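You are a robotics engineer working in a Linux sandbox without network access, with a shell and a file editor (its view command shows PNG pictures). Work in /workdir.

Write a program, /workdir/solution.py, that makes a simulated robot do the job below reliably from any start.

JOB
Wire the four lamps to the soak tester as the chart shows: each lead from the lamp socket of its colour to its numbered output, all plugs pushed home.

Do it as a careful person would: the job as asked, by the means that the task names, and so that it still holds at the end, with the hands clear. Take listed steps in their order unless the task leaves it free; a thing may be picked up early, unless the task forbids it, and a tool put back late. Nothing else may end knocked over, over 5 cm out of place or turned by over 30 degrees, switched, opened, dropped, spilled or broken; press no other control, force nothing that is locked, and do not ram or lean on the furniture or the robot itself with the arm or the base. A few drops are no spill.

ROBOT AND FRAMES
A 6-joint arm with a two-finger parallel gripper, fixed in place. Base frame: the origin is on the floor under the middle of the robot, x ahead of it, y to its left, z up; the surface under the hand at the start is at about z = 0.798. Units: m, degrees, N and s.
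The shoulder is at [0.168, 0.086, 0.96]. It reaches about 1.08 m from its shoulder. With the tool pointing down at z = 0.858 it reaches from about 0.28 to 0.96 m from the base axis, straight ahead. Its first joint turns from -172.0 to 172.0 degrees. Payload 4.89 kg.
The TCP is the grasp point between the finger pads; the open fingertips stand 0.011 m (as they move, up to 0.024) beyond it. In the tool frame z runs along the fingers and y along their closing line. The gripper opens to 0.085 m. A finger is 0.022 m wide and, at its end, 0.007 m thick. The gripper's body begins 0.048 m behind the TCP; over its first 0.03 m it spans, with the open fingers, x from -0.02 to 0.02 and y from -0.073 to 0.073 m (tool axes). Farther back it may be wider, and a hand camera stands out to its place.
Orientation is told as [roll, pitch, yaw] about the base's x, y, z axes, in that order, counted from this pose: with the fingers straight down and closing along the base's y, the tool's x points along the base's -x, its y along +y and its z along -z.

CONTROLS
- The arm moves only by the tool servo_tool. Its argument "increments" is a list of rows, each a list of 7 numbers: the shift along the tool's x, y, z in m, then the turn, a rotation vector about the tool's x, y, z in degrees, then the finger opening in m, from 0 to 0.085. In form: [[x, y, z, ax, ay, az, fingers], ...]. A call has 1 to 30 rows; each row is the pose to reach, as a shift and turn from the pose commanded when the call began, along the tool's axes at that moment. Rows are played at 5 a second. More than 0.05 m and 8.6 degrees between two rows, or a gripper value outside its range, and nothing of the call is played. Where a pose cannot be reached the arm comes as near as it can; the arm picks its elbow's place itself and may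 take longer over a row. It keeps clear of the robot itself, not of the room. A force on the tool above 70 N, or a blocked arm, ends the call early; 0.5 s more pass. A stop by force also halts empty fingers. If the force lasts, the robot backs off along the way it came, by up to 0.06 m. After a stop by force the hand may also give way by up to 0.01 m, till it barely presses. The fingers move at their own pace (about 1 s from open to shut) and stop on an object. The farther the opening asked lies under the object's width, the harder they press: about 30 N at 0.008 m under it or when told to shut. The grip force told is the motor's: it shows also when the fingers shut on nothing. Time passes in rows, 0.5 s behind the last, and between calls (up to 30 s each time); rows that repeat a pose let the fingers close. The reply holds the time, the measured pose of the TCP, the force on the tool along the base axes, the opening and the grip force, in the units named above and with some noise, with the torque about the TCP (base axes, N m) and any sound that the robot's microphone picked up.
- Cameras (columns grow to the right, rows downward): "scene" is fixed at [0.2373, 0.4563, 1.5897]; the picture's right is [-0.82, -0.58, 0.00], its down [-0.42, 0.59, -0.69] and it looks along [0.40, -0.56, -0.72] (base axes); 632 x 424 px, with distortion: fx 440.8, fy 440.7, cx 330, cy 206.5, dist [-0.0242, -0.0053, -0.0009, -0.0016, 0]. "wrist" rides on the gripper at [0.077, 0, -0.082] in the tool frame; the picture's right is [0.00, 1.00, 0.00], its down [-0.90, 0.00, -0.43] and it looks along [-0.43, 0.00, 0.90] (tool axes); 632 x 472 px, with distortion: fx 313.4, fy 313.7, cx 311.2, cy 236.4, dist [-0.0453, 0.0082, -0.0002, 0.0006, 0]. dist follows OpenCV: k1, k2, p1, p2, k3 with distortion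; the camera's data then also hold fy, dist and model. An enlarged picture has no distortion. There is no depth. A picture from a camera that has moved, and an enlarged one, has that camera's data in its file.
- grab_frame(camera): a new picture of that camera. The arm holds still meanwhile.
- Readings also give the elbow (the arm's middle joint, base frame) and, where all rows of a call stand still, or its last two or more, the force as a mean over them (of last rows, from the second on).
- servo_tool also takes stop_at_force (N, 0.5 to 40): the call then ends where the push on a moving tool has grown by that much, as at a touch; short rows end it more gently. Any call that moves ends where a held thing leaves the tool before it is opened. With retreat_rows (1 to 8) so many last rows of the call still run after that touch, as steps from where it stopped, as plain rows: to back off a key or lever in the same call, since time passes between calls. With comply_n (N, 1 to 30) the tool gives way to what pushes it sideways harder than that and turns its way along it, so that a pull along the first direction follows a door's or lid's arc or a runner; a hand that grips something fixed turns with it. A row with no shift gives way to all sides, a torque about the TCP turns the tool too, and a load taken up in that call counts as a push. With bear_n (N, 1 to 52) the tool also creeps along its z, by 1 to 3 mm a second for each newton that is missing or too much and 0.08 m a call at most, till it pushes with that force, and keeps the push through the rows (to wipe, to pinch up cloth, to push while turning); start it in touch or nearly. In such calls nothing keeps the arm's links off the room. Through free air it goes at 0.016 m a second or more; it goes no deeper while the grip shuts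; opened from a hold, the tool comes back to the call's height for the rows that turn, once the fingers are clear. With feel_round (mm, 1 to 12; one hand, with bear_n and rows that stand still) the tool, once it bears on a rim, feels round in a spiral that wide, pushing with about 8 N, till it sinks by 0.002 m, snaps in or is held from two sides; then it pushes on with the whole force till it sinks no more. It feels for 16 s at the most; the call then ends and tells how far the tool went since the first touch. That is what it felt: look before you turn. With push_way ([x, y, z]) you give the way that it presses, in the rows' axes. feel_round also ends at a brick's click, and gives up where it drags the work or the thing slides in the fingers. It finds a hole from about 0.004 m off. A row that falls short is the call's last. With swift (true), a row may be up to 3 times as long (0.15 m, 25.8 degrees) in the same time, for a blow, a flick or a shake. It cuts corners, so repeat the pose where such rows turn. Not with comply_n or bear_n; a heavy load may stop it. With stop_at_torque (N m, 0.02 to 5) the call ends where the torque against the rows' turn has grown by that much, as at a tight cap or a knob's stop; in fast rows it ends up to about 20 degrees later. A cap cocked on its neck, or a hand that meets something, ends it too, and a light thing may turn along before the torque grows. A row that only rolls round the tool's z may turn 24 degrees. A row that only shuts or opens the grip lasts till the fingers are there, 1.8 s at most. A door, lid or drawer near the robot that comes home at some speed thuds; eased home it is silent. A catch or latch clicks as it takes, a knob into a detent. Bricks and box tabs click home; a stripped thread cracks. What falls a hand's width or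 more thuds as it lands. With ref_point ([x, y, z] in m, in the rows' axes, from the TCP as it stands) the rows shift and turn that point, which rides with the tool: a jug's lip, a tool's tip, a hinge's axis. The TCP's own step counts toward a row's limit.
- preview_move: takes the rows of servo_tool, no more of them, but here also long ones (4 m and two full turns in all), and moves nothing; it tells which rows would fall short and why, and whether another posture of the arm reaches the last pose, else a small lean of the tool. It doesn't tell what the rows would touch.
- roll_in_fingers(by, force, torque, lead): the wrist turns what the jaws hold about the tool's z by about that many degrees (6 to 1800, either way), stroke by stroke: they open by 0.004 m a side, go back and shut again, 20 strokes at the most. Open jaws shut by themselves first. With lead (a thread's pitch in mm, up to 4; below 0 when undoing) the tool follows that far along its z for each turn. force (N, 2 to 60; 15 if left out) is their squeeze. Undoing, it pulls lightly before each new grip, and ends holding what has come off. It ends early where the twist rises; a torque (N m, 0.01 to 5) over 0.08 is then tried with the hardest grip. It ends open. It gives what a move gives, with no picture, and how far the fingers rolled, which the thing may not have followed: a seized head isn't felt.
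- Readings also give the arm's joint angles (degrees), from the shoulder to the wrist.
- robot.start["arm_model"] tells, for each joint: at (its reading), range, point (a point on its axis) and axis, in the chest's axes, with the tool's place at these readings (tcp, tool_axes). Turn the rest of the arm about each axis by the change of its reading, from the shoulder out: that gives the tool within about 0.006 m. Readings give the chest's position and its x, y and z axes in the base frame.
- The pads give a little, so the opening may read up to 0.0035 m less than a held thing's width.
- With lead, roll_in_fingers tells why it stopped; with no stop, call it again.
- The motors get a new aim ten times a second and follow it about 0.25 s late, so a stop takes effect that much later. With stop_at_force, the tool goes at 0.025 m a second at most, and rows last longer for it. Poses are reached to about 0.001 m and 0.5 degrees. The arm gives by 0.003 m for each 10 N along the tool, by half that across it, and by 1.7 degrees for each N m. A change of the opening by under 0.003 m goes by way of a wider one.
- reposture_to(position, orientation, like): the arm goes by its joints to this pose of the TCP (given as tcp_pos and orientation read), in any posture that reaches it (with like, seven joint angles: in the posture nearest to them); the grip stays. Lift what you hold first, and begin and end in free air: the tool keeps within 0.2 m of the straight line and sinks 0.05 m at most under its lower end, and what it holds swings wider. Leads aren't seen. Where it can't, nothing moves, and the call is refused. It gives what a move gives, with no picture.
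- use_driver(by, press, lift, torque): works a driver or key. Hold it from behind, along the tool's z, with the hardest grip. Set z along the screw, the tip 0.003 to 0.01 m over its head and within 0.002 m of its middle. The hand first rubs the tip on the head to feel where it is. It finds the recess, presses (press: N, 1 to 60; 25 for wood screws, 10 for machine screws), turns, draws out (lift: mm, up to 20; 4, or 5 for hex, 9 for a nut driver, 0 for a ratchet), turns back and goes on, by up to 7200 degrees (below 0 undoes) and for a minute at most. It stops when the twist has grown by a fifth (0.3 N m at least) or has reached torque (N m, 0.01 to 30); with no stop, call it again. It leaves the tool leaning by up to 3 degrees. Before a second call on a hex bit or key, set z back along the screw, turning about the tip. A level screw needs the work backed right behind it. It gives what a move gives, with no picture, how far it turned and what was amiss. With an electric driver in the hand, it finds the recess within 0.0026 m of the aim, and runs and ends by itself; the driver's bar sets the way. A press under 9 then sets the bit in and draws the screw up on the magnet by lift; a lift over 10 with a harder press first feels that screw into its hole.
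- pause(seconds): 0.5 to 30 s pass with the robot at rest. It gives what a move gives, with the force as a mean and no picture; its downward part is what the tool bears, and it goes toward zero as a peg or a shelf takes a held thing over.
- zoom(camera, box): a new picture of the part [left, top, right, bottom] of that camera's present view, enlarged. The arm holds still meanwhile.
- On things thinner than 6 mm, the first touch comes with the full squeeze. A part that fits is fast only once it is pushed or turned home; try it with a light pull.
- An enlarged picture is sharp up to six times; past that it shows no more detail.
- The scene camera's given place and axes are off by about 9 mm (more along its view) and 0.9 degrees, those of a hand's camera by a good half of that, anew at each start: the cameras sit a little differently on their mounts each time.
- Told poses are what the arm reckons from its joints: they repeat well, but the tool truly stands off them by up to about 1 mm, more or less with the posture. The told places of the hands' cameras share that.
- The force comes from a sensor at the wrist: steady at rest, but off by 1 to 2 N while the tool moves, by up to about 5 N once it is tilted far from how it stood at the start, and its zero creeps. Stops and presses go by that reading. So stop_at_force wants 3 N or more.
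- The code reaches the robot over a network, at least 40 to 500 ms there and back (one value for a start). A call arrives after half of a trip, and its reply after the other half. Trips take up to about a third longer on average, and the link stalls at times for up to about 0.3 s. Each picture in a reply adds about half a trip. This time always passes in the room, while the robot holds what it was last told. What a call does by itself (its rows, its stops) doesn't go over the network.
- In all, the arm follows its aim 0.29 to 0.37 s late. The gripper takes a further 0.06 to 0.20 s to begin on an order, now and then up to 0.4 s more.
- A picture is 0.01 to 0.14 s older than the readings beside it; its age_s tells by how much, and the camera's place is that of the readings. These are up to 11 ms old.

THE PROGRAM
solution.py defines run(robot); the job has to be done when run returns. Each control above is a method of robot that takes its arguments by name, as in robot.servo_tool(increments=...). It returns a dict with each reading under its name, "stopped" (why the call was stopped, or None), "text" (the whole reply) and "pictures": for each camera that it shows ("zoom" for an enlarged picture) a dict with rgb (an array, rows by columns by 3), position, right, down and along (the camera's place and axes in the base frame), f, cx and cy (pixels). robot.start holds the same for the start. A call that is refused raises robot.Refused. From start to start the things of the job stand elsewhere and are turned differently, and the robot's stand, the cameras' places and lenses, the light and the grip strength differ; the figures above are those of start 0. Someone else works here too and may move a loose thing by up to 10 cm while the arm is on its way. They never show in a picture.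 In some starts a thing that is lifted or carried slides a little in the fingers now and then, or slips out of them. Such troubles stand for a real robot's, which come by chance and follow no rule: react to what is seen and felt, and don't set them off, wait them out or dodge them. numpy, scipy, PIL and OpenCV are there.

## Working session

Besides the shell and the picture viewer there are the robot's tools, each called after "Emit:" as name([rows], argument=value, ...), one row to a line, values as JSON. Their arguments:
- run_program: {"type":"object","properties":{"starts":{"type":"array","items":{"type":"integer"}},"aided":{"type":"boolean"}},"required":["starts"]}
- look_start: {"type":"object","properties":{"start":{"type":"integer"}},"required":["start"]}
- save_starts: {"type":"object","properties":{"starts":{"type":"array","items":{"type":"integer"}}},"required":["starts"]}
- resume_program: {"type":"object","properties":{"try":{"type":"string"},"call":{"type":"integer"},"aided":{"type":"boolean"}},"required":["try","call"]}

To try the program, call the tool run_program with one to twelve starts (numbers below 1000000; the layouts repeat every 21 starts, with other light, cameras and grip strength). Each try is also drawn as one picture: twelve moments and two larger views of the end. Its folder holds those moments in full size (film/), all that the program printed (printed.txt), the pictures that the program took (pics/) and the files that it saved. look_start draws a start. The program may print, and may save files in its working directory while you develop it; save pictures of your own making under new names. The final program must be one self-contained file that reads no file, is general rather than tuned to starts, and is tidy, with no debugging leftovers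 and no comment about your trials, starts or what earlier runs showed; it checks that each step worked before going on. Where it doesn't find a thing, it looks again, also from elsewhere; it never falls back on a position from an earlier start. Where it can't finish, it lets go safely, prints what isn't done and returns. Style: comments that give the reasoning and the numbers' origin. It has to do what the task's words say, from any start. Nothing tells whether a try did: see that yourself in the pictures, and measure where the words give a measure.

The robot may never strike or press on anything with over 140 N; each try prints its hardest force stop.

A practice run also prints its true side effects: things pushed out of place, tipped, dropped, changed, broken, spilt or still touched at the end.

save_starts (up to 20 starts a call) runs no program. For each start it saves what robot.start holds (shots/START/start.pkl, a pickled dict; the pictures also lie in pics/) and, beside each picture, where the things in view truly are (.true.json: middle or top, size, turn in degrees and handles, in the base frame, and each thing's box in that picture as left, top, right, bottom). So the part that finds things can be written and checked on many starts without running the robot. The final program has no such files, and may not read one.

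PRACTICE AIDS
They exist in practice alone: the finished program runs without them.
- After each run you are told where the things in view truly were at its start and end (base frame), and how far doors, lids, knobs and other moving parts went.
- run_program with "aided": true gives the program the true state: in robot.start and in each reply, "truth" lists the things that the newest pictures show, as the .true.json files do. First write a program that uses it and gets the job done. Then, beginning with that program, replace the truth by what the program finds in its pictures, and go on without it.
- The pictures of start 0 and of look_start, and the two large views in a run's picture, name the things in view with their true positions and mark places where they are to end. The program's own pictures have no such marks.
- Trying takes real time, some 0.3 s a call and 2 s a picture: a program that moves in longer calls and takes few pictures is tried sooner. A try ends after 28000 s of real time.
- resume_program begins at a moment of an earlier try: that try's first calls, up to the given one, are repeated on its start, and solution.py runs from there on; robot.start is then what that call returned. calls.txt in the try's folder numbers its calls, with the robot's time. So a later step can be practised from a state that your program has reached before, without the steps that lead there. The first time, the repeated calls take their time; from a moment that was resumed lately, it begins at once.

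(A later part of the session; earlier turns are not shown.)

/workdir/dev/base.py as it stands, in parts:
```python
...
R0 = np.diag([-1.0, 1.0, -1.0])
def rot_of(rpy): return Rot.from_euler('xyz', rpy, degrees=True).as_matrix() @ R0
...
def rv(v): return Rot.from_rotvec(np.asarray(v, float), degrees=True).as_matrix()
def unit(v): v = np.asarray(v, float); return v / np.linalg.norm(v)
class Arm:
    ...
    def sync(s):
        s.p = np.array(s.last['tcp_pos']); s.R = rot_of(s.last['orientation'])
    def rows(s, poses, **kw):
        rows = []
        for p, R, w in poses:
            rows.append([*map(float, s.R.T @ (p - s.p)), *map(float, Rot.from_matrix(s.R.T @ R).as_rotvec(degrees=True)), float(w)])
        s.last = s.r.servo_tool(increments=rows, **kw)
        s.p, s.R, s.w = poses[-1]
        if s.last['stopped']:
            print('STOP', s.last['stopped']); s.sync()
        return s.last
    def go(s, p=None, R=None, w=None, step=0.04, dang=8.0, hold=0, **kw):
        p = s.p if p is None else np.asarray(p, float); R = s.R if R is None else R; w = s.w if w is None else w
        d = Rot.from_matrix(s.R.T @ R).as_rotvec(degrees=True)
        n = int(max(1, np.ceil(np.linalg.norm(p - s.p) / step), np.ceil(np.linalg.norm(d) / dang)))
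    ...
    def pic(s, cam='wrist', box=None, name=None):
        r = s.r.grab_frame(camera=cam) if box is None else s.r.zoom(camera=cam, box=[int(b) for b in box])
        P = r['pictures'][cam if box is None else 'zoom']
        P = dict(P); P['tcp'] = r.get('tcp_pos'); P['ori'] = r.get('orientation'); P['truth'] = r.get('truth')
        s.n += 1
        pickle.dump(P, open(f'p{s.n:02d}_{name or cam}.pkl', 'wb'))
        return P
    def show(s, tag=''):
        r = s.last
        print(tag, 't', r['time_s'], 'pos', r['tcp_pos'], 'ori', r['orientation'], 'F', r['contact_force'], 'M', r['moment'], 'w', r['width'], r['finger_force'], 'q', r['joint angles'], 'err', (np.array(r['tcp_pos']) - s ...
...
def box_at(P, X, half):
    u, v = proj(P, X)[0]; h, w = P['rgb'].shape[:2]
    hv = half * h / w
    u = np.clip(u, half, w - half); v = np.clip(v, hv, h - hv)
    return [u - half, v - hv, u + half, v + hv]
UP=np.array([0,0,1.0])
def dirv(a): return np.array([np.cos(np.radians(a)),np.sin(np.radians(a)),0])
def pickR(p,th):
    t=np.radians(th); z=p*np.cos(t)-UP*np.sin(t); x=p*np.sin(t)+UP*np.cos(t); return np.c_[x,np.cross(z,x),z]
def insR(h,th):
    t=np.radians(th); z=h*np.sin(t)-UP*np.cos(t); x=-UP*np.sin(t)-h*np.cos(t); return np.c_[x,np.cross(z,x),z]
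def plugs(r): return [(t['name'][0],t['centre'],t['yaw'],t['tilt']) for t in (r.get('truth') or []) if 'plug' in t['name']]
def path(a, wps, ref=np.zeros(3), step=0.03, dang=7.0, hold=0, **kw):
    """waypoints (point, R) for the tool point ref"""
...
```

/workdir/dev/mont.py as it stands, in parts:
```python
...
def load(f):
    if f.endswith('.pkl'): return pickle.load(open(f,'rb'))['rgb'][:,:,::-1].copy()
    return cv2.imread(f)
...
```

View /workdir/tmp/m.png

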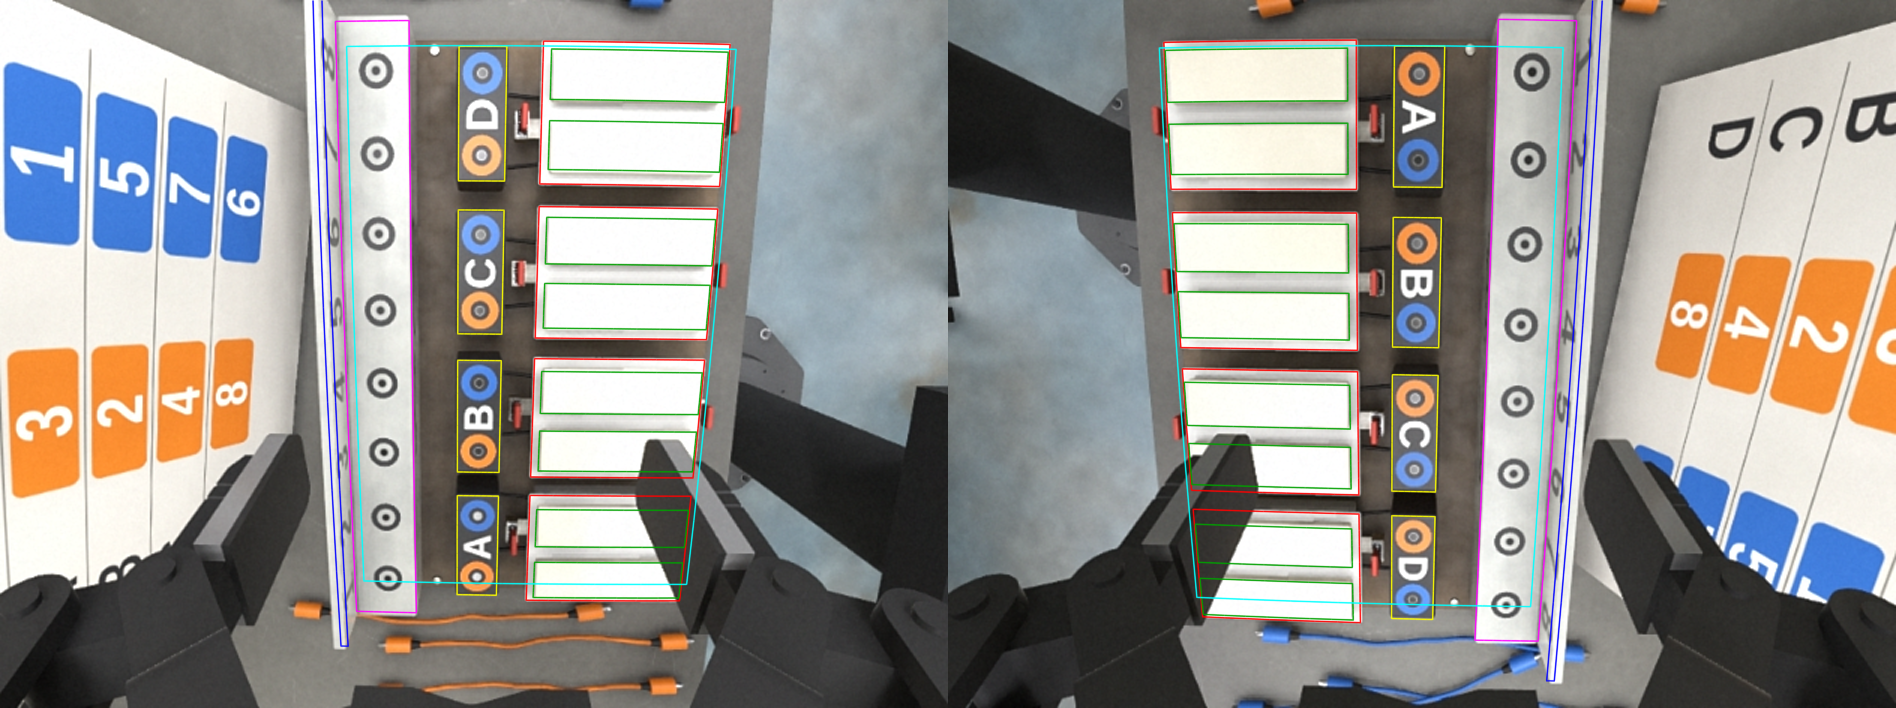

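```bash
cd /workdir; python3 - <<'E'
s=open('dev/base.py').read()
s=s.replace("""            print('STOP', s.last['stopped']); s.sync()
""","""            print('STOP', s.last['stopped']); s.sync()
        odd=[l for l in s.last['text'].split('\\n') if not l.startswith(('time_s','tcp_pos','orientation','contact_force','moment','width','finger_force','joint','elbow','chest','stopped'))]
        if odd: print('ODD',odd)
""")
open('dev/base.py','w').write(s)
E
cat > dev/e5.py <<'E'
def run(robot):
    a = Arm(robot); S=robot.start['pictures']['scene']
    O=np.array([0.5943,-0.2591,0])
    def snap(X,half=90,name='s'):
        P=a.pic('scene',box=box_at(S,X,half),name=name); print(a.n,name,[(np.array(p[1])-O,p[2],p[3]) for p in plugs(P) if p[1][2]>0.76]); return P
    def pick(c,p,th,zt):
        R=pickR(p,th); corner=c+p*(-0.001 if th<35 else -0.003); corner[2]=zt+0.0007
        tcp=corner-R@[-0.011,0,0.0235]
        path(a,[(tcp+[0,0,0.12],R),(tcp+[0,0,0.02],R)]); a.go(tcp,step=0.007,hold=1); a.show('down')
        a.go(w=0.0,hold=1); a.show('grip')
        return a.R.T@(c-a.last['tcp_pos']), a.R.T@p
    def insert(T,Ri,tip):
        path(a,[(T+[0,0,0.004],Ri)],tip,step=0.01,hold=2)
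        e=T-(a.last['tcp_pos']+rot_of(a.last['orientation'])@tip)
        a.go(a.p+e*[1,1,0],hold=1); a.show('over')
        a.pic(name='over')
        for d in (0.007,0.006,0.003,0.003,0.003,0.003):
            a.go(a.p-[0,0,d],step=0.003,hold=2); print('tip',(a.last['tcp_pos']+rot_of(a.last['orientation'])@tip-T)*1000,a.last['contact_force'])
            if a.last['contact_force'][2]>20: break
        a.go(w=0.03,hold=1)
        path(a,[(a.p-a.R[:,2]*0.05,a.R),(a.p-a.R[:,2]*0.05+[0,0,0.12],a.R)])
    col=lambda k: 0.21-0.06*(k-1)
    a.go(w=0.03)
    for c,ang,k,j,strip in [([0.427,-0.703],-180,8,7,-0.155),([0.426,-0.644],-178,7,6,-0.085),([0.52,-0.609],-187,6,8,-0.035)]:
        th=32
        a.go([0.5,-0.55,1.0],R0); P=a.pic(name='find')
        q=min(plugs(P),key=lambda p:np.linalg.norm(np.array(p[1][:2])-c)); print(q); c=q[1][:2]; ang=q[2]-90
        ct,pt=pick(np.array([*c,0.7468]),dirv(ang),th,0.7393); tip=ct+pt*0.023
        T=O+[0.08,col(k),0.8002]; L=O+[-0.16,strip,0.8065]; u=unit((T-L)*[1,1,0]); ax=np.cross(UP,u)
        Ri=insR(dirv(-75),th); tl=lambda t: rv(-ax*t)@Ri
        c0=a.p+a.R@ct
        path(a,[(c0+[0.02,0,0.08],a.R),(c0+[0.10,0,0.36],a.R)],ct)
        Rm=rv([0,0,-60])@a.R
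        top=L+u*0.045+[0,0.035,0.29]
        path(a,[((c0+[0.1,0,0.36]+top)/2,Rm),(top,tl(40))],ct,hold=5); a.show('top'); snap(top-[0,0,0.13],90,'hang')
        path(a,[(L+u*0.05+[0,0.035,0.245],tl(40)),(L+u*0.13+[0,0.035,0.19],tl(40)),(T+[0,0,0.11]-u*0.02,tl(22)),(T+[0,0,0.05],tl(0))],ct,step=0.015)
        insert(T,Ri,tip)
        a.go(L+[0.10,0,0.2],R0); P=a.pic(name='loose')
        q=[p for p in plugs(P) if p[1][2]>0.79 and p[3]>30]; print(q,'aim',L)
        if not q: return
        c=np.array(q[0][1]); p=dirv(q[0][2]-90); p*=-np.sign(p[0])
        ct,pt=pick(c,p,45,0.8065); tip=ct+pt*0.023
        T=O+[0,col(j),0.7954]; Ri=insR(dirv(0),45)
        path(a,[(c+[0.03,0,0.06],a.R),(T+[-0.04,0,0.08],Ri),(T+[0,0,0.05],Ri)],ct,step=0.02)
        insert(T,Ri,tip)
        a.go(T+[0.0,0.0,0.2],rv([0,10,0])@R0); a.pic(name='done')
        a.go(T+[-0.05,0.3,0.25],R0); snap(T+[0.04,0,0.05],55,'done')
E
cat dev/base.py dev/e5.py > solution.py
```

```text
(no output)
```

Emit:
run_program(starts=[0], aided=true)

```text
start 0: the program ran to its end; ended at 42 s after 25 calls; force stops 2, the hardest at 81 N; side effects: none; picture: runs/007_start0/film.png
truly, at the start (base frame, m): orange test lead middle [0.624, 0.036, 0.743]; orange plug middle [0.477, 0.023, 0.747], turned -79.0 degrees; orange plug middle [0.77, 0.027, 0.747], turned -95.0 degrees; blue test lead middle [0.605, -0.558, 0.743]; blue plug middle [0.458, -0.551, 0.747], turned -93.0 degrees; orange test lead middle [0.532, 0.064, 0.743]; orange plug middle [0.388, 0.059, 0.747], turned -87.0 degrees; orange plug middle [0.676, 0.067, 0.747], turned -89.0 degrees; blue test lead middle [0.663, -0.628, 0.743]; blue plug middle [0.52, -0.609, 0.747], turned -97.0 degrees; blue plug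 middle [0.806, -0.644, 0.747], turned -95.0 degrees; orange test lead middle [0.54, 0.122, 0.743]; orange plug middle [0.394, 0.115, 0.747], turned -88.0 degrees; orange plug middle [0.687, 0.127, 0.747], turned -88.0 degrees; blue test lead middle [0.571, -0.627, 0.745]; blue plug middle [0.426, -0.644, 0.747], turned -88.0 degrees
truly, at the end (base frame, m): orange test lead middle [0.624, 0.036, 0.743]; orange plug middle [0.477, 0.023, 0.747], turned -79.0 degrees; orange plug middle [0.77, 0.027, 0.747], turned -95.0 degrees; blue test lead middle [0.605, -0.558, 0.743]; blue plug middle [0.458, -0.551, 0.747], turned -93.0 degrees; orange test lead middle [0.532, 0.064, 0.743]; orange plug middle [0.388, 0.059, 0.747], turned -87.0 degrees; orange plug middle [0.676, 0.067, 0.747], turned -89.0 degrees; blue test lead middle [0.663, -0.628, 0.743]; blue plug middle [0.52, -0.609, 0.747], turned -97.0 degrees; blue plug middle [0.806, -0.644, 0.747], turned -95.0 degrees; orange test lead middle [0.54, 0.122, 0.743]; orange plug middle [0.394, 0.115, 0.747], turned -88.0 degrees; orange plug middle [0.687, 0.127, 0.747], turned -88.0 degrees; blue test lead middle [0.571, -0.627, 0.745]; blue plug middle [0.426, -0.644, 0.747], turned -88.0 degrees
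] M [0.2, 0.03, -0.2] w 0.0303 0.1 q [-52.3, 75.7, 0.0, 7.6, 47.3, 121.6, -36.5] err [ -4.1875  12.6402 123.3184]
ODD ['mean force: [2.4, -1.94, 2.27]']
grip t 10.4 pos [0.5307, -0.5982, 0.8852] ori [0.7, 46.4, -5.0] F [2.4, -2.1, 2.5] M [0.2, -0.01, -0.21] w 0.0 22.1 q [-52.3, 75.7, 0.0, 7.6, 47.4, 121.6, -36.6] err [ -4.2875  12.6402 123.4184]
ODD ['out of reach, approached as far as the arm can: row 1 (row 1: joint 3 at its end (1 is at the shoulder); short by 0.01 m and 0.0 degrees)']
ODD ['out of reach, approached as far as the arm can: row 1 (row 1: joint 3 at its end (1 is at the shoulder); short by 0.006 m and 3.0 degrees)']
ODD ['mean force: [1.05, -0.97, 0.1]']
top t 15.2 pos [0.4723, -0.5933, 0.9185] ori [9.2, 21.1, -10.3] F [0.9, -1.1, 0.8] M [0.14, 0.07, -0.05] w 0.0 22.5 q [-62.4, 48.9, 0.0, 50.3, 78.6, 100.5, -48.4] err [  11.8242 -339.45   -150.319 ]
2 hang []
ODD ['mean force: [3.29, -0.14, 7.51]']
ODD ["out of reach, approached as far as the arm can: row 6 (row 6: the arm would meet the robot's body; short by 0.035 m and 0.0 degrees)"]
over t 26.8 pos [0.2065, -0.3449, 0.6713] ori [-10.0, 40.0, 10.9] F [3.1, -1.9, 3.0] M [0.35, 0.08, -0.33] w 0.0 21.6 q [-63.2, 47.9, 0.0, 137.9, 185.3, 131.0, -77.6] err [-840.1896  -87.9648 -165.2041]
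ODD ["out of reach, approached as far as the arm can: row 2 (row 2: the arm would meet the robot's body; short by 0.005 m and 0.0 degrees)"]
tip [-448.206    98.0734 -267.6761] [2.9, -1.4, 3.3]
ODD ["out of reach, approached as far as the arm can: row 2 (row 2: the arm would meet the robot's body; short by 0.004 m and 0.0 degrees)"]
tip [-448.206    98.0734 -267.6761] [3.0, -1.8, 3.2]
ODD ['mean force: [2.96, -1.7, 3.17]']
tip [-448.106    98.0734 -267.6761] [2.9, -1.4, 3.1]
ODD ['mean force: [2.94, -1.72, 3.13]']
tip [-448.206    98.0734 -267.6761] [2.9, -1.9, 3.3]
ODD ['mean force: [2.91, -1.7, 3.07]']
tip [-448.206    98.0734 -267.6761] [2.9, -1.7, 3.2]
ODD ['mean force: [2.84, -1.67, 3.06]']
tip [-448.206    98.0734 -267.6761] [2.8, -1.7, 2.7]
ODD ['mean force: [2.86, -1.69, 3.14]']
STOP stopped in row 6: the force on the tool passed its limit at 74 N (the readings are from after the stop); the commanded pose is now the measured one
ODD ['stops so far: 1, the hardest at 74 N']
STOP stopped in row 3: the force on the tool passed its limit at 81 N (the readings are from after the stop); the commanded pose is now the measured one
ODD ['stops so far: 2, the hardest at 81 N']
[] aim [ 0.4343 -0.4141  0.8065]
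```

```bash
mkdir -p /workdir/src; cd /workdir; cat > src/a_head.py <<'E'
"""Wire four lamps to the soak tester as the chart shows."""

import cv2
import numpy as np
from scipy.ndimage import gaussian_filter1d, map_coordinates
from scipy.optimize import least_squares, linear_sum_assignment
from scipy.spatial.transform import Rotation

UP = np.array([0.0, 0.0, 1.0])
TOOL_DOWN = np.diag([-1.0, 1.0, -1.0])  # tool axes at orientation [0, 0, 0]

# The plug, measured in enlarged pictures: a coloured cylinder with the pin at
# its front and a black sleeve at its back.  Its "centre" is the cylinder's.
PLUG_R, PLUG_HALF, PIN, SLEEVE = 0.0075, 0.013, 0.010, 0.010
CORD_R, CORD_LENGTH = 0.002, 0.255

# The fixture, triangulated from hand-camera pictures.  Its frame has the origin
# amid the row of lamp sockets, in their face; x runs to the tester, y along the
# row towards lamp A and output 1.  Where it stands is found anew in every run.
PITCH = 0.06
COLUMN_Y = 0.21 - PITCH * np.arange(8)
SOCKETS = np.array([[0.0, y, 0.0] for y in COLUMN_Y]
                   + [[0.08, y, 0.0048] for y in COLUMN_Y])
RING_R = [0.0149] * 8 + [0.0125] * 8
TABLE_Z, RIM_Z, STRIP_Z = -0.0561, 0.003, 0.011
LAMP_Y = (0.18, 0.06, -0.06, -0.18)
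STRIP_Y = [y + side for y in LAMP_Y for side in (0.025, -0.025)]
# Its solid parts as boxes: x from, to; y from, to; top.
SOLIDS = np.array(
    [[-2.0, 2.0, -2.0, 2.0, TABLE_Z],                                # table
     [-0.215, 0.115, -0.252, 0.252, -0.045],                         # base board
     [0.055, 0.110, -0.247, 0.247, 0.0048],                          # tester
     [0.108, 0.116, -0.247, 0.247, 0.047]]                           # its number plate
    + [[-0.185, -0.045, y - 0.0515, y + 0.0515, RIM_Z] for y in LAMP_Y]
    + [[-0.180, -0.050, y - 0.0175, y + 0.0175, STRIP_Z] for y in STRIP_Y]
    + [[-0.018, 0.018, y - 0.049, y + 0.049, 0.0] for y in LAMP_Y]   # socket boxes
    + [[-0.207, -0.022, y - 0.016, y + 0.016, 0.0] for y in LAMP_Y])  # lamp clamps

# The fingertips stand this far beyond the TCP at openings under 0.035 m.
TIP_Z, FINGER_HALF = 0.0237, 0.011


class Trouble(Exception):
    """A step did not work out; the caller looks again and retries."""


# ---------------------------------------------------------------- geometry

def unit(v):
    v = np.asarray(v, float)
    return v / np.linalg.norm(v, axis=-1, keepdims=True)


def turn(rotation_vector):
    """Rotation matrix of a rotation vector in degrees."""
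    return Rotation.from_rotvec(np.asarray(rotation_vector, float), degrees=True).as_matrix()


def turn_of(matrix):
    return Rotation.from_matrix(matrix).as_rotvec(degrees=True)


def turn_onto(a, b):
    """The smallest rotation that takes direction a to direction b."""
    axis = np.cross(a, b)
    size = np.linalg.norm(axis)
    return turn(axis / max(size, 1e-12) * np.degrees(np.arctan2(size, a @ b)))


def level(v):
    return unit([v[0], v[1], 0.0])


def segment_distance(points, a, b):
    """Distance of points from the segment a-b."""
    t = np.clip((points - a) @ (b - a) / max((b - a) @ (b - a), 1e-12), 0, 1)
    return np.linalg.norm(points - a - t[..., None] * (b - a), axis=-1)
E
cat > src/b_arm.py <<'E'


# ---------------------------------------------------------------- the arm

class Kinematics:
    """The arm's model, used to see beforehand whether a move can be made."""

    def __init__(self, start):
        model = start["arm_model"]
        self.used = [i for i, axis in enumerate(model["axis"]) if np.any(axis)]
        chest, axes = np.array(start["chest position"]), np.array(start["chest axes"])
        self.at = np.array(model["at"])[self.used]
        self.low, self.high = np.array(model["range"])[self.used].T
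        self.points = chest + np.array(model["point"])[self.used] @ axes
        self.axes = unit(np.array(model["axis"])[self.used] @ axes)
        self.tcp = chest + np.array(model["tcp"]) @ axes
        self.tool = Rotation.from_matrix((np.array(model["tool_axes"]) @ axes).T).as_matrix()

    def forward(self, q):
        """TCP, tool axes, and each joint's point and axis at joint angles q."""
        rot, shift = np.eye(3), np.zeros(3)
        points, axes = np.empty((6, 3)), np.empty((6, 3))
        for i, step in enumerate(turn(self.axes * (q - self.at)[:, None])):
            points[i], axes[i] = rot @ self.points[i] + shift, rot @ self.axes[i]
            rot = rot @ step
            shift = points[i] - rot @ self.points[i]
        return rot @ self.tcp + shift, rot @ self.tool, points, axes

    def follow(self, q, position, rot):
        """Joint angles for a pose, reached from q; None if it is too near a limit."""
        q = np.array(q, float)
        for _ in range(40):
            p, r, points, axes = self.forward(q)
            error = np.r_[position - p, np.radians(turn_of(rot @ r.T))]
            if np.abs(error).max() < 5e-4:
                return q if self.margin(q) > 0 else None
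            jacobian = np.vstack([np.cross(axes, p - points).T, axes.T])
            step = jacobian.T @ np.linalg.solve(jacobian @ jacobian.T + 1e-4 * np.eye(6), error)
            q += np.degrees(step) * min(1.0, 0.4 / np.abs(step).max())
        return None

    def margin(self, q):
        """Degrees to spare.  The model is good to 6 mm only, so the elbow stays
        18 degrees bent; the wrist stays 20 degrees off its singular posture."""
        return min((q - self.low).min() - 6, (self.high - q).min() - 6,
                   q[2] - 18, q[4] - 20, 160 - q[4])

    def solve(self, position, rot):
        """Joint angles for a pose in the posture of the start, whatever the way there."""
        wrist = position - 0.24 * rot[:, 2] - self.points[0]
        bearing = np.degrees(np.arctan2(wrist[1], wrist[0]) - np.arcsin(
            min(0.9, 0.134 / np.hypot(wrist[0], wrist[1]))))  # 0.134: the wrist's side offset
        q = np.array([bearing, 20.0, 90.0, 110.0, 90.0, 0.0])
        _, r, _, axes = self.forward(q)
        twist = turn_of(turn_onto(rot[:, 2], r[:, 2]) @ rot @ r.T) @ axes[5]
        for spin in (twist, twist - 360 * np.sign(twist)):
            q[5] = spin
            found = self.follow(q, position, rot) if abs(spin) < 230 else None
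            if found is not None:
                return found
        return None

    def balls(self, q):
        """Balls (x, y, z, radius) round the forearm's end and the wrist joints."""
        _, _, points, axes = self.forward(q)
        elbow, first, second, third = points[2:]
        centres = [first + 0.3 * (elbow - first), first, first + 0.2 * (first - second),
                   (first + second) / 2, second, second + 0.2 * (second - third),
                   (second + third) / 2, third, third - 0.02 * axes[5], third + 0.05 * axes[5]]
        return np.c_[centres, np.full(len(centres), 0.052)]


def hand_balls(opening):
    """Balls (x, y, z, radius) in tool axes that fill the hand and its camera,
    after the given finger sizes and pictures of the linkage."""
    half = opening / 2
    balls = [[0, 0, -0.095, 0.042], [0, 0, -0.13, 0.042], [0, 0, -0.16, 0.042],
             [0, 0, -0.07, 0.026], [-0.04, 0, -0.115, 0.018],
             [0.082, 0, -0.093, 0.021], [0.055, 0, -0.11, 0.015]]
    for side in (-1, 1):
        for x in (-0.009, 0.0, 0.009):
            balls += [[x, side * (half + y), TIP_Z - 0.002, 0.002] for y in (0.002, 0.005)]
            balls += [[x * 0.8, side * (half + 0.004), TIP_Z - z, 0.004] for z in (0.009, 0.018)]
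        for x in (-0.006, 0.006):
            balls += [[x, side * (half + 0.006), -0.004, 0.006],
                      [x, side * (half + 0.011), -0.019, 0.008],
                      [x, side * (half + 0.025), -0.028, 0.008],
                      [x * 2, side * (half / 2 + 0.012), -0.042, 0.009]]
        balls += [[0, side * (half * 0.75 + 0.034), -0.041, 0.01],
                  [0, side * (half * 0.5 + 0.044), -0.055, 0.01],
                  [0, side * (half * 0.2 + 0.056), -0.07, 0.011],
                  [0, side * 0.044, -0.078, 0.012]]
    return np.array(balls, float)


class Arm:
    """Moves the tool.  Rows count from the commanded pose, so that is kept here."""

    ROW_M, ROW_DEG, ROWS = 0.049, 8.4, 30  # just under servo_tool's limits

    def __init__(self, robot):
        self.robot = robot
        self.model = Kinematics(robot.start)
        self.take(robot.start)
        self.aim_p, self.aim_r = self.p, self.r
        self.opening = min(robot.start["width"], 0.085)

    def take(self, reply):
        self.p = np.array(reply["tcp_pos"])
        self.r = Rotation.from_euler("xyz", reply["orientation"], degrees=True).as_matrix() @ TOOL_DOWN
        self.q = np.array(reply["joint angles"])[self.model.used]
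        self.force = np.array(reply.get("mean force", reply["contact_force"]))
        self.width = reply["width"]
        self.stopped = reply["stopped"]

    def play(self, poses, **options):
        """Run the poses as rows; False if the robot ended them early."""
        while poses:
            rows = []
            for p, r in poses[:self.ROWS]:
                spin = turn_of(self.aim_r.T @ r)
                if rows and np.linalg.norm(spin) > 150:  # rotation vectors wrap at 180
                    break
                rows.append([*map(float, self.aim_r.T @ (p - self.aim_p)), *map(float, spin),
                             float(self.opening)])
            reply = self.robot.servo_tool(increments=rows, **options)
            self.take(reply)
            if self.stopped or "out of reach" in reply["text"]:
                self.aim_p, self.aim_r = self.p, self.r
                self.stopped = self.stopped or "out of reach"
                return False
            self.aim_p, self.aim_r = poses[len(rows) - 1]
            poses = poses[len(rows):]
        return True

    def rows(self, stations, point=np.zeros(3), step=ROW_M, start=None):
        """Poses that take a point of the tool along straight lines.  A station is
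        (place, tool axes) or (place, tool axes, step)."""
        last_p, last_r = start or (self.aim_p, self.aim_r)
        poses = []
        for station in stations:
            place, rot = station[:2]
            origin, spin = last_p + last_r @ point, turn_of(last_r.T @ rot)
            angle = np.linalg.norm(spin)
            length = np.linalg.norm(place - origin) + np.radians(angle) * np.linalg.norm(point)
            count = int(np.ceil(max(length / (station[2:] or [step])[0], angle / self.ROW_DEG, 1e-6)))
            for t in np.arange(1, count + 1) / count:
                r = last_r @ turn(spin * t)
                poses.append((origin + (place - origin) * t - r @ point, r))
            last_p, last_r = poses[-1]
        return poses

    def joints_along(self, poses, q=None):
        """The joint angles at each pose, or None if the arm cannot follow them."""
        q, found = self.q if q is None else q, []
        for p, r in poses:
            q = self.model.follow(q, p, r)
            if q is None:
                return None
            found.append(q)
        return found

    def move(self, stations, point=np.zeros(3), step=ROW_M, rest=0):
        poses = self.rows(stations, point, step)
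        if not self.play(poses + poses[-1:] * rest):
            raise Trouble(f"a move ended early: {self.stopped}")

    def shift(self, offset, step=ROW_M, rest=0):
        self.move([(self.aim_p + offset, self.aim_r)], step=step, rest=rest)

    def grip(self, opening):
        self.opening = opening
        self.play([(self.aim_p, self.aim_r)])

    def swing(self, p, r, start=None, q=None):
        """Stations to a pose.  They turn the tool the way the joints allow, which
        may be the long way round, and bow in where the line leaves the reach."""
        from_p, from_r = start or (self.aim_p, self.aim_r)
        q = self.q if q is None else q
        goal = self.model.solve(p, r)
        if goal is None:
            return None
        options = [[(p, r)]]
        middle = [self.model.forward(q + (goal - q) * t)[:2] for t in (0.25, 0.5, 0.75)]
        options.append([(from_p + (p - from_p) * t, m[1]) for t, m in zip((0.25, 0.5, 0.75), middle)]
                       + [(p, r)])
        options.append([(np.maximum(m[0], [-9, -9, min(from_p[2], p[2])]), m[1]) for m in middle]
                       + [(p, r)])
        for stations in options:
            if self.joints_along(self.rows(stations, start=(from_p, from_r)), q) is not None:
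                return stations
        return None
E
cat > tmp/t5.py <<'E'
import pickle,time,json
exec(open('src/a_head.py').read()+open('src/b_arm.py').read())
np.set_printoptions(precision=3,suppress=True,linewidth=170)
S=pickle.load(open('shots/0/start.pkl','rb')); K=Kinematics(S)
rot=lambda o: Rotation.from_euler("xyz",o,degrees=True).as_matrix()@TOOL_DOWN
for p,o,q in [([0.4095,0.1161,0.7618],[-0.2,59.9,2.0],[-1.0,40.1,103.5,83.7,92.8,-1.5]),([0.585,-0.2892,0.836],[-0.9,-44.7,0.4],[-56.0,30.3,129.6,189.5,54.8,-46.4]),([0.67,-0.2438,0.8397],[0.7,-30.3,74.0],[-43.3,36.5,88.6,109.4,63.8,-121.2])]:
    t=time.time(); print(K.solve(np.array(p),rot(o)),q,K.forward(np.array(q))[0]-p,time.time()-t)
def dirv(a): return np.array([np.cos(np.radians(a)),np.sin(np.radians(a)),0])
def pickR(p,th):
    t=np.radians(th); z=p*np.cos(t)-UP*np.sin(t); x=p*np.sin(t)+UP*np.cos(t); return np.c_[x,np.cross(z,x),z]
for c,a in [((.427,-.703),180),((.72,-.703),0),((.52,-.609),173),((.806,-.644),-5),((.426,-.644),180),((.707,-.576),27),((.458,-.551),177),((.751,-.564),-5),((.541,.166),192),((.822,.225),12)]:
    R=pickR(dirv(a),43); p=np.r_[c,.747]-R@[-.008,0,.02]
    q=K.solve(p,R); print(c,a,q,K.solve(p-R[:,2]*.05,R) is not None,K.solve(p+[0,0,.12],R) is not None, None if q is None else K.balls(q)[:,2].min())
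E
python3 tmp/t5.py
```

```text
[ -1.002  40.069 103.503  83.706  92.799  -1.511] [-1.0, 40.1, 103.5, 83.7, 92.8, -1.5] [-0.  0. -0.] 0.0018055438995361328
[-56.015  30.275 129.631 189.404  54.747 -46.482] [-56.0, 30.3, 129.6, 189.5, 54.8, -46.4] [ 0. -0.  0.] 0.0013852119445800781
[ -43.318   36.542   88.599  109.454   63.731 -121.192] [-43.3, 36.5, 88.6, 109.4, 63.8, -121.2] [-0.  0.  0.] 0.0008382797241210938
(0.427, -0.703) 180 [-60.41   76.283  25.846  74.222 129.494 -50.225] False False 0.8293441104518503
(0.72, -0.703) 0 [-65.107  72.773  47.099 144.163  48.441 124.231] True True 0.8293784148012294
(0.52, -0.609) 173 None False False None
(0.806, -0.644) -5 [-57.393  74.272  46.107 153.575  54.594 138.477] True True 0.8293450004398774
(0.426, -0.644) 180 [-58.471  66.18   46.493  83.386 128.566 -48.034] True True 0.8293436711820189
(0.707, -0.576) 27 [-63.362  63.439  60.279 123.325  43.003  89.468] True True 0.8293454395885298
(0.458, -0.551) 177 [-53.361  60.184  57.647  83.428 124.298 -39.449] True True 0.829557672588806
(0.751, -0.564) -5 [-57.644  62.155  73.648 168.868  54.444 138.237] True True 0.8296812804369897
(0.541, 0.166) 192 [ 6.02  46.558 82.617 82.325 94.372 -4.091] True True 0.8293082103049825
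(0.822, 0.225) 12 None False False None
```

```bash
cd /workdir; cat > dev/e6.py <<'E'

import pickle
np.set_printoptions(precision=4, suppress=True, linewidth=160)
def dirv(a): return np.array([np.cos(np.radians(a)),np.sin(np.radians(a)),0])
def pickR(p,th):
    t=np.radians(th); z=p*np.cos(t)-UP*np.sin(t); x=p*np.sin(t)+UP*np.cos(t); return np.c_[x,np.cross(z,x),z]
def insR(h,th):
    t=np.radians(th); z=h*np.sin(t)-UP*np.cos(t); x=-UP*np.sin(t)-h*np.cos(t); return np.c_[x,np.cross(z,x),z]
def proj(P,X):
    X=X-P['position']; return np.array([P['f']*(X@P['right'])/(X@P['along'])+P['cx'],P['f']*(X@P['down'])/(X@P['along'])+P['cy']])
def plugs(r): return [(t['name'][0],np.array(t['centre']),t['yaw'],t['tilt']) for t in (r.get('truth') or []) if 'plug' in t['name']]
def run(robot):
    a=Arm(robot); S=robot.start['pictures']['scene']; O=np.array([0.5943,-0.2591,0.7954]); n=[0]
    def save(r,cam,name,**kw):
        P=dict(r['pictures'][cam],truth=r.get('truth'),p=a.p,r=a.r,**kw); n[0]+=1; pickle.dump(P,open(f'p{n[0]:02d}_{name}.pkl','wb')); return P
    def pic(name): return save(robot.grab_frame(camera='wrist'),'wrist',name)
    def zoom(cam,uv,half,name,**kw):
        h=472 if cam=='wrist' else 424; hv=half*h/632; u=np.clip(uv[0],half,632-half); v=np.clip(uv[1],hv,h-hv)
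        return save(robot.zoom(camera=cam,box=[int(x) for x in (u-half,v-hv,u+half,v+hv)]),'zoom',name,**kw)
    def wz(X,half,name,**kw):
        t=a.r.T@(X-a.p)-[0.077,0,-0.082]; d=t@[-.43,0,.903]
        return zoom('wrist',[311+313*t[1]/d,236+313*(t@[-.903,0,-.43])/d],half,name,**kw)
    def snap(X,half,name):
        P=zoom('scene',proj(S,X),half,name); print(n[0],name,[(p[1]-O,p[2],p[3]) for p in plugs(P) if p[1][2]>0.76 and (p[3]>10 or p[1][2]>.83)])
    def go(p,R): a.move(a.swing(np.array(p,float),R))
    th=42
    def pick(c,p,zt):
        R=pickR(p,th); corner=c+p*-0.0047; corner[2]=zt+0.0007
        tcp=corner-R@[-0.011,0,TIP_Z]
        a.opening=0.03
        go(tcp-R[:,2]*0.03+[0,0,0.05],R); a.move([(tcp-R[:,2]*0.04,R)],rest=1); wz(c,90,'pre',c=c,pin=p)
        a.move([(tcp,R)],step=0.012,rest=1); print('down',a.p-tcp,a.force)
        a.grip(0.0); print('grip',a.width,a.force)
        return a.r.T@(c-a.p), a.r.T@p
    def insert(T,Ri,ct,pt,pull=False):
        tip=ct+pt*0.023
        a.move([(T+[0,0,0.02],Ri)],tip,step=0.015,rest=1)
        wz(a.p+a.r@(ct+pt*.012),75,'hand',ct=ct,pt=pt,T=T)
        e=T-(a.p+a.r@tip); a.shift(e*[1,1,0]-[0,0,0.016]); f0=a.force
        rep=lambda s: print(s,(a.p+a.r@tip-T)*1000,a.force-f0,a.stopped,a.width)
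        rep('over')
        ok=a.play(a.rows([(a.aim_p-[0,0,0.009],a.aim_r)],step=0.004)+[(a.aim_p-[0,0,0.009],a.aim_r)]*2); rep('in1')
        ok=a.play(a.rows([(a.aim_p-[0,0,0.016],a.aim_r)],step=0.003),stop_at_force=16); rep('in2')
        if pull:
            for d in (-.003,-.003,.006,.001,.001,.001,.001,.001,.001,.001):
                a.play([(a.aim_p+[0,0,d],a.aim_r)]*3); rep(f'pull{d}')
            ok=a.play(a.rows([(a.aim_p-[0,0,0.022],a.aim_r)],step=0.003),stop_at_force=20); rep('in3')
        a.grip(0.03)
        b=a.aim_p-a.aim_r[:,2]*0.045; a.move([(b,a.aim_r),(b+[0,0,0.12],a.aim_r)],step=0.03)
    col=lambda k: 0.21-0.06*(k-1)
    for c,ang,k,j,strip in [([0.426,-0.644],180,8,7,-0.155),([0.806,-0.644],0,7,6,-0.085),([0.458,-0.551],180,6,8,-0.035),([0.394,0.115],180,5,4,0.035),([0.388,0.059],180,4,5,0.085)]:
        go([min(c[0]+.04,.66),c[1]*.95,1.0],TOOL_DOWN); P=pic('find')
        q=min(plugs(P),key=lambda p:np.linalg.norm(p[1][:2]-c)); print('==== lead',k,q); p=dirv(q[2]-90); p*=np.sign(p@dirv(ang))
        ct,pt=pick(np.r_[q[1][:2],0.7468],p,0.7393)
        T=O+SOCKETS[7+k]; L=O+[-0.16,strip,0.011]; u=level(T-L); ax=np.cross(UP,u)
        Ri=insR(dirv(-68),th); tl=lambda t: turn(-ax*t)@Ri
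        c0=a.p+a.r@ct
        a.move([(c0-p*.03+[0,0,0.08],a.aim_r),(c0-p*.14+[0,0,0.2],a.aim_r)],ct,step=0.035)
        side=np.array([0,0.035,0]); top=L+u*0.045+side+[0,0,0.29]
        mid=c0-p*.14+[0,0,0.34]; mid[:2]+=0.3*(top-mid)[:2]
        a.move([(mid,a.aim_r)],ct,step=0.035)
        a.move(a.swing(top-tl(35)@ct,tl(35)),step=0.035,rest=5); pic('hang'); snap(top-[0,0,0.13],90,'hang')
        a.move([(L+u*0.05+side+[0,0,0.245],tl(35)),(L+u*0.13+side+[0,0,0.19],tl(35)),(T+[0,0,0.11]-u*0.02,tl(20)),(T+[0,0,0.06],tl(0))],ct,step=0.02)
        insert(T,Ri,ct,pt,k==8)
        go(L+[0.12,0,0.19],TOOL_DOWN); P=pic('loose')
        q=[p for p in plugs(P) if p[1][2]>0.79 and p[3]>30]; print('loose',[(x[1]-O,x[2:]) for x in q],'aim',L-O)
        if not q: return
        c=q[0][1]; p=dirv(q[0][2]-90); p*=-np.sign(p[0])
        ct,pt=pick(c,p,0.8065)
        T=O+SOCKETS[j-1]; Ri=insR(dirv(0),th)
        a.move([(c+[0.02,0,0.05],a.aim_r),(T+[-0.04,0,0.09],Ri),(T+[0,0,0.06],Ri)],ct,step=0.03)
        insert(T,Ri,ct,pt)
        go(T+[0.04,0.0,0.2],turn([0,10,0])@TOOL_DOWN); pic('done')
        go([.5,.1,1.05],TOOL_DOWN); snap(T+[0.04,0,0.03],55,'done')
E
cat src/a_head.py src/b_arm.py dev/e6.py > solution.py
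```

```text
(no output)
```

Emit:
run_program(starts=[0], aided=true)

```text
start 0: the program crashed; ended at 14 s after 8 calls; force stops 0; side effects: sk blue lead0 a is still touched; picture: runs/008_start0/film.png
truly, at the start (base frame, m): orange test lead middle [0.624, 0.036, 0.743]; orange plug middle [0.477, 0.023, 0.747], turned -79.0 degrees; orange plug middle [0.77, 0.027, 0.747], turned -95.0 degrees; blue test lead middle [0.605, -0.558, 0.743]; blue plug middle [0.458, -0.551, 0.747], turned -93.0 degrees; orange test lead middle [0.532, 0.064, 0.743]; orange plug middle [0.388, 0.059, 0.747], turned -87.0 degrees; orange plug middle [0.676, 0.067, 0.747], turned -89.0 degrees; blue test lead middle [0.663, -0.628, 0.743]; blue plug middle [0.52, -0.609, 0.747], turned -97.0 degrees; blue plug middle [0.806, -0.644, 0.747], turned -95.0 degrees; orange test lead middle [0.54, 0.122, 0.743]; orange plug middle [0.394, 0.115, 0.747], turned -88.0 degrees; orange plug middle [0.687, 0.127, 0.747], turned -88.0 degrees; blue test lead middle [0.571, -0.627, 0.745]; blue plug middle [0.426, -0.644, 0.747], turned -88.0 degrees
truly, at the end (base frame, m): orange test lead middle [0.624, 0.036, 0.743]; orange plug middle [0.477, 0.023, 0.747], turned -79.0 degrees; orange plug middle [0.77, 0.027, 0.747], turned -95.0 degrees; blue test lead middle [0.661, -0.561, 0.816]; blue plug middle [0.551, -0.555, 0.897], turned -92.0 degrees; blue plug middle [0.776, -0.566, 0.748], turned -92.0 degrees; orange test lead middle [0.532, 0.064, 0.743]; orange plug middle [0.388, 0.059, 0.747], turned -87.0 degrees; orange plug middle [0.676, 0.067, 0.747], turned -89.0 degrees; blue test lead middle [0.663, -0.628, 0.743]; blue plug middle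 [0.52, -0.609, 0.747], turned -97.0 degrees; blue plug middle [0.806, -0.644, 0.747], turned -95.0 degrees; orange test lead middle [0.54, 0.122, 0.743]; orange plug middle [0.394, 0.115, 0.747], turned -88.0 degrees; orange plug middle [0.687, 0.127, 0.747], turned -88.0 degrees; blue test lead middle [0.571, -0.627, 0.745]
==== lead 8 ('b', array([ 0.458, -0.551,  0.747]), -93.0, 90)
down [-0.0009  0.0001  0.0001] [ 3.5 -3.2  3.7]
grip 0.015 [ 2.55 -2.76  3.25]
Traceback (most recent call last):
  File "solution.py", line 327, in run
    a.move([(c0-p*.03+[0,0,0.08],a.aim_r),(c0-p*.14+[0,0,0.2],a.aim_r)],ct,step=0.035)
    ~~~~~~^^^^^^^^^^^^^^^^^^^^^^^^^^^^^^^^^^^^^^^^^^^^^^^^^^^^^^^^^^^^^^^^^^^^^^^^^^^^
  File "solution.py", line 243, in move
    raise Trouble(f"a move ended early: {self.stopped}")
<run_path>.Trouble: a move ended early: out of reach
```

```bash
cd /workdir; d=$(ls -d runs/* | tail -1); cut -c1-200 $d/printed.txt; ls $d/*.pkl | xargs -n1 basename | tr '\n' ' '
```

```text
==== lead 8 ('b', array([ 0.458, -0.551,  0.747]), -93.0, 90)
down [-0.0009  0.0001  0.0001] [ 3.5 -3.2  3.7]
grip 0.015 [ 2.55 -2.76  3.25]
Traceback (most recent call last):
  File "solution.py", line 327, in run
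    a.move([(c0-p*.03+[0,0,0.08],a.aim_r),(c0-p*.14+[0,0,0.2],a.aim_r)],ct,step=0.035)
    ~~~~~~^^^^^^^^^^^^^^^^^^^^^^^^^^^^^^^^^^^^^^^^^^^^^^^^^^^^^^^^^^^^^^^^^^^^^^^^^^^^
  File "solution.py", line 243, in move
    raise Trouble(f"a move ended early: {self.stopped}")
<run_path>.Trouble: a move ended early: out of reach
p01_find.pkl p02_pre.pkl 
```

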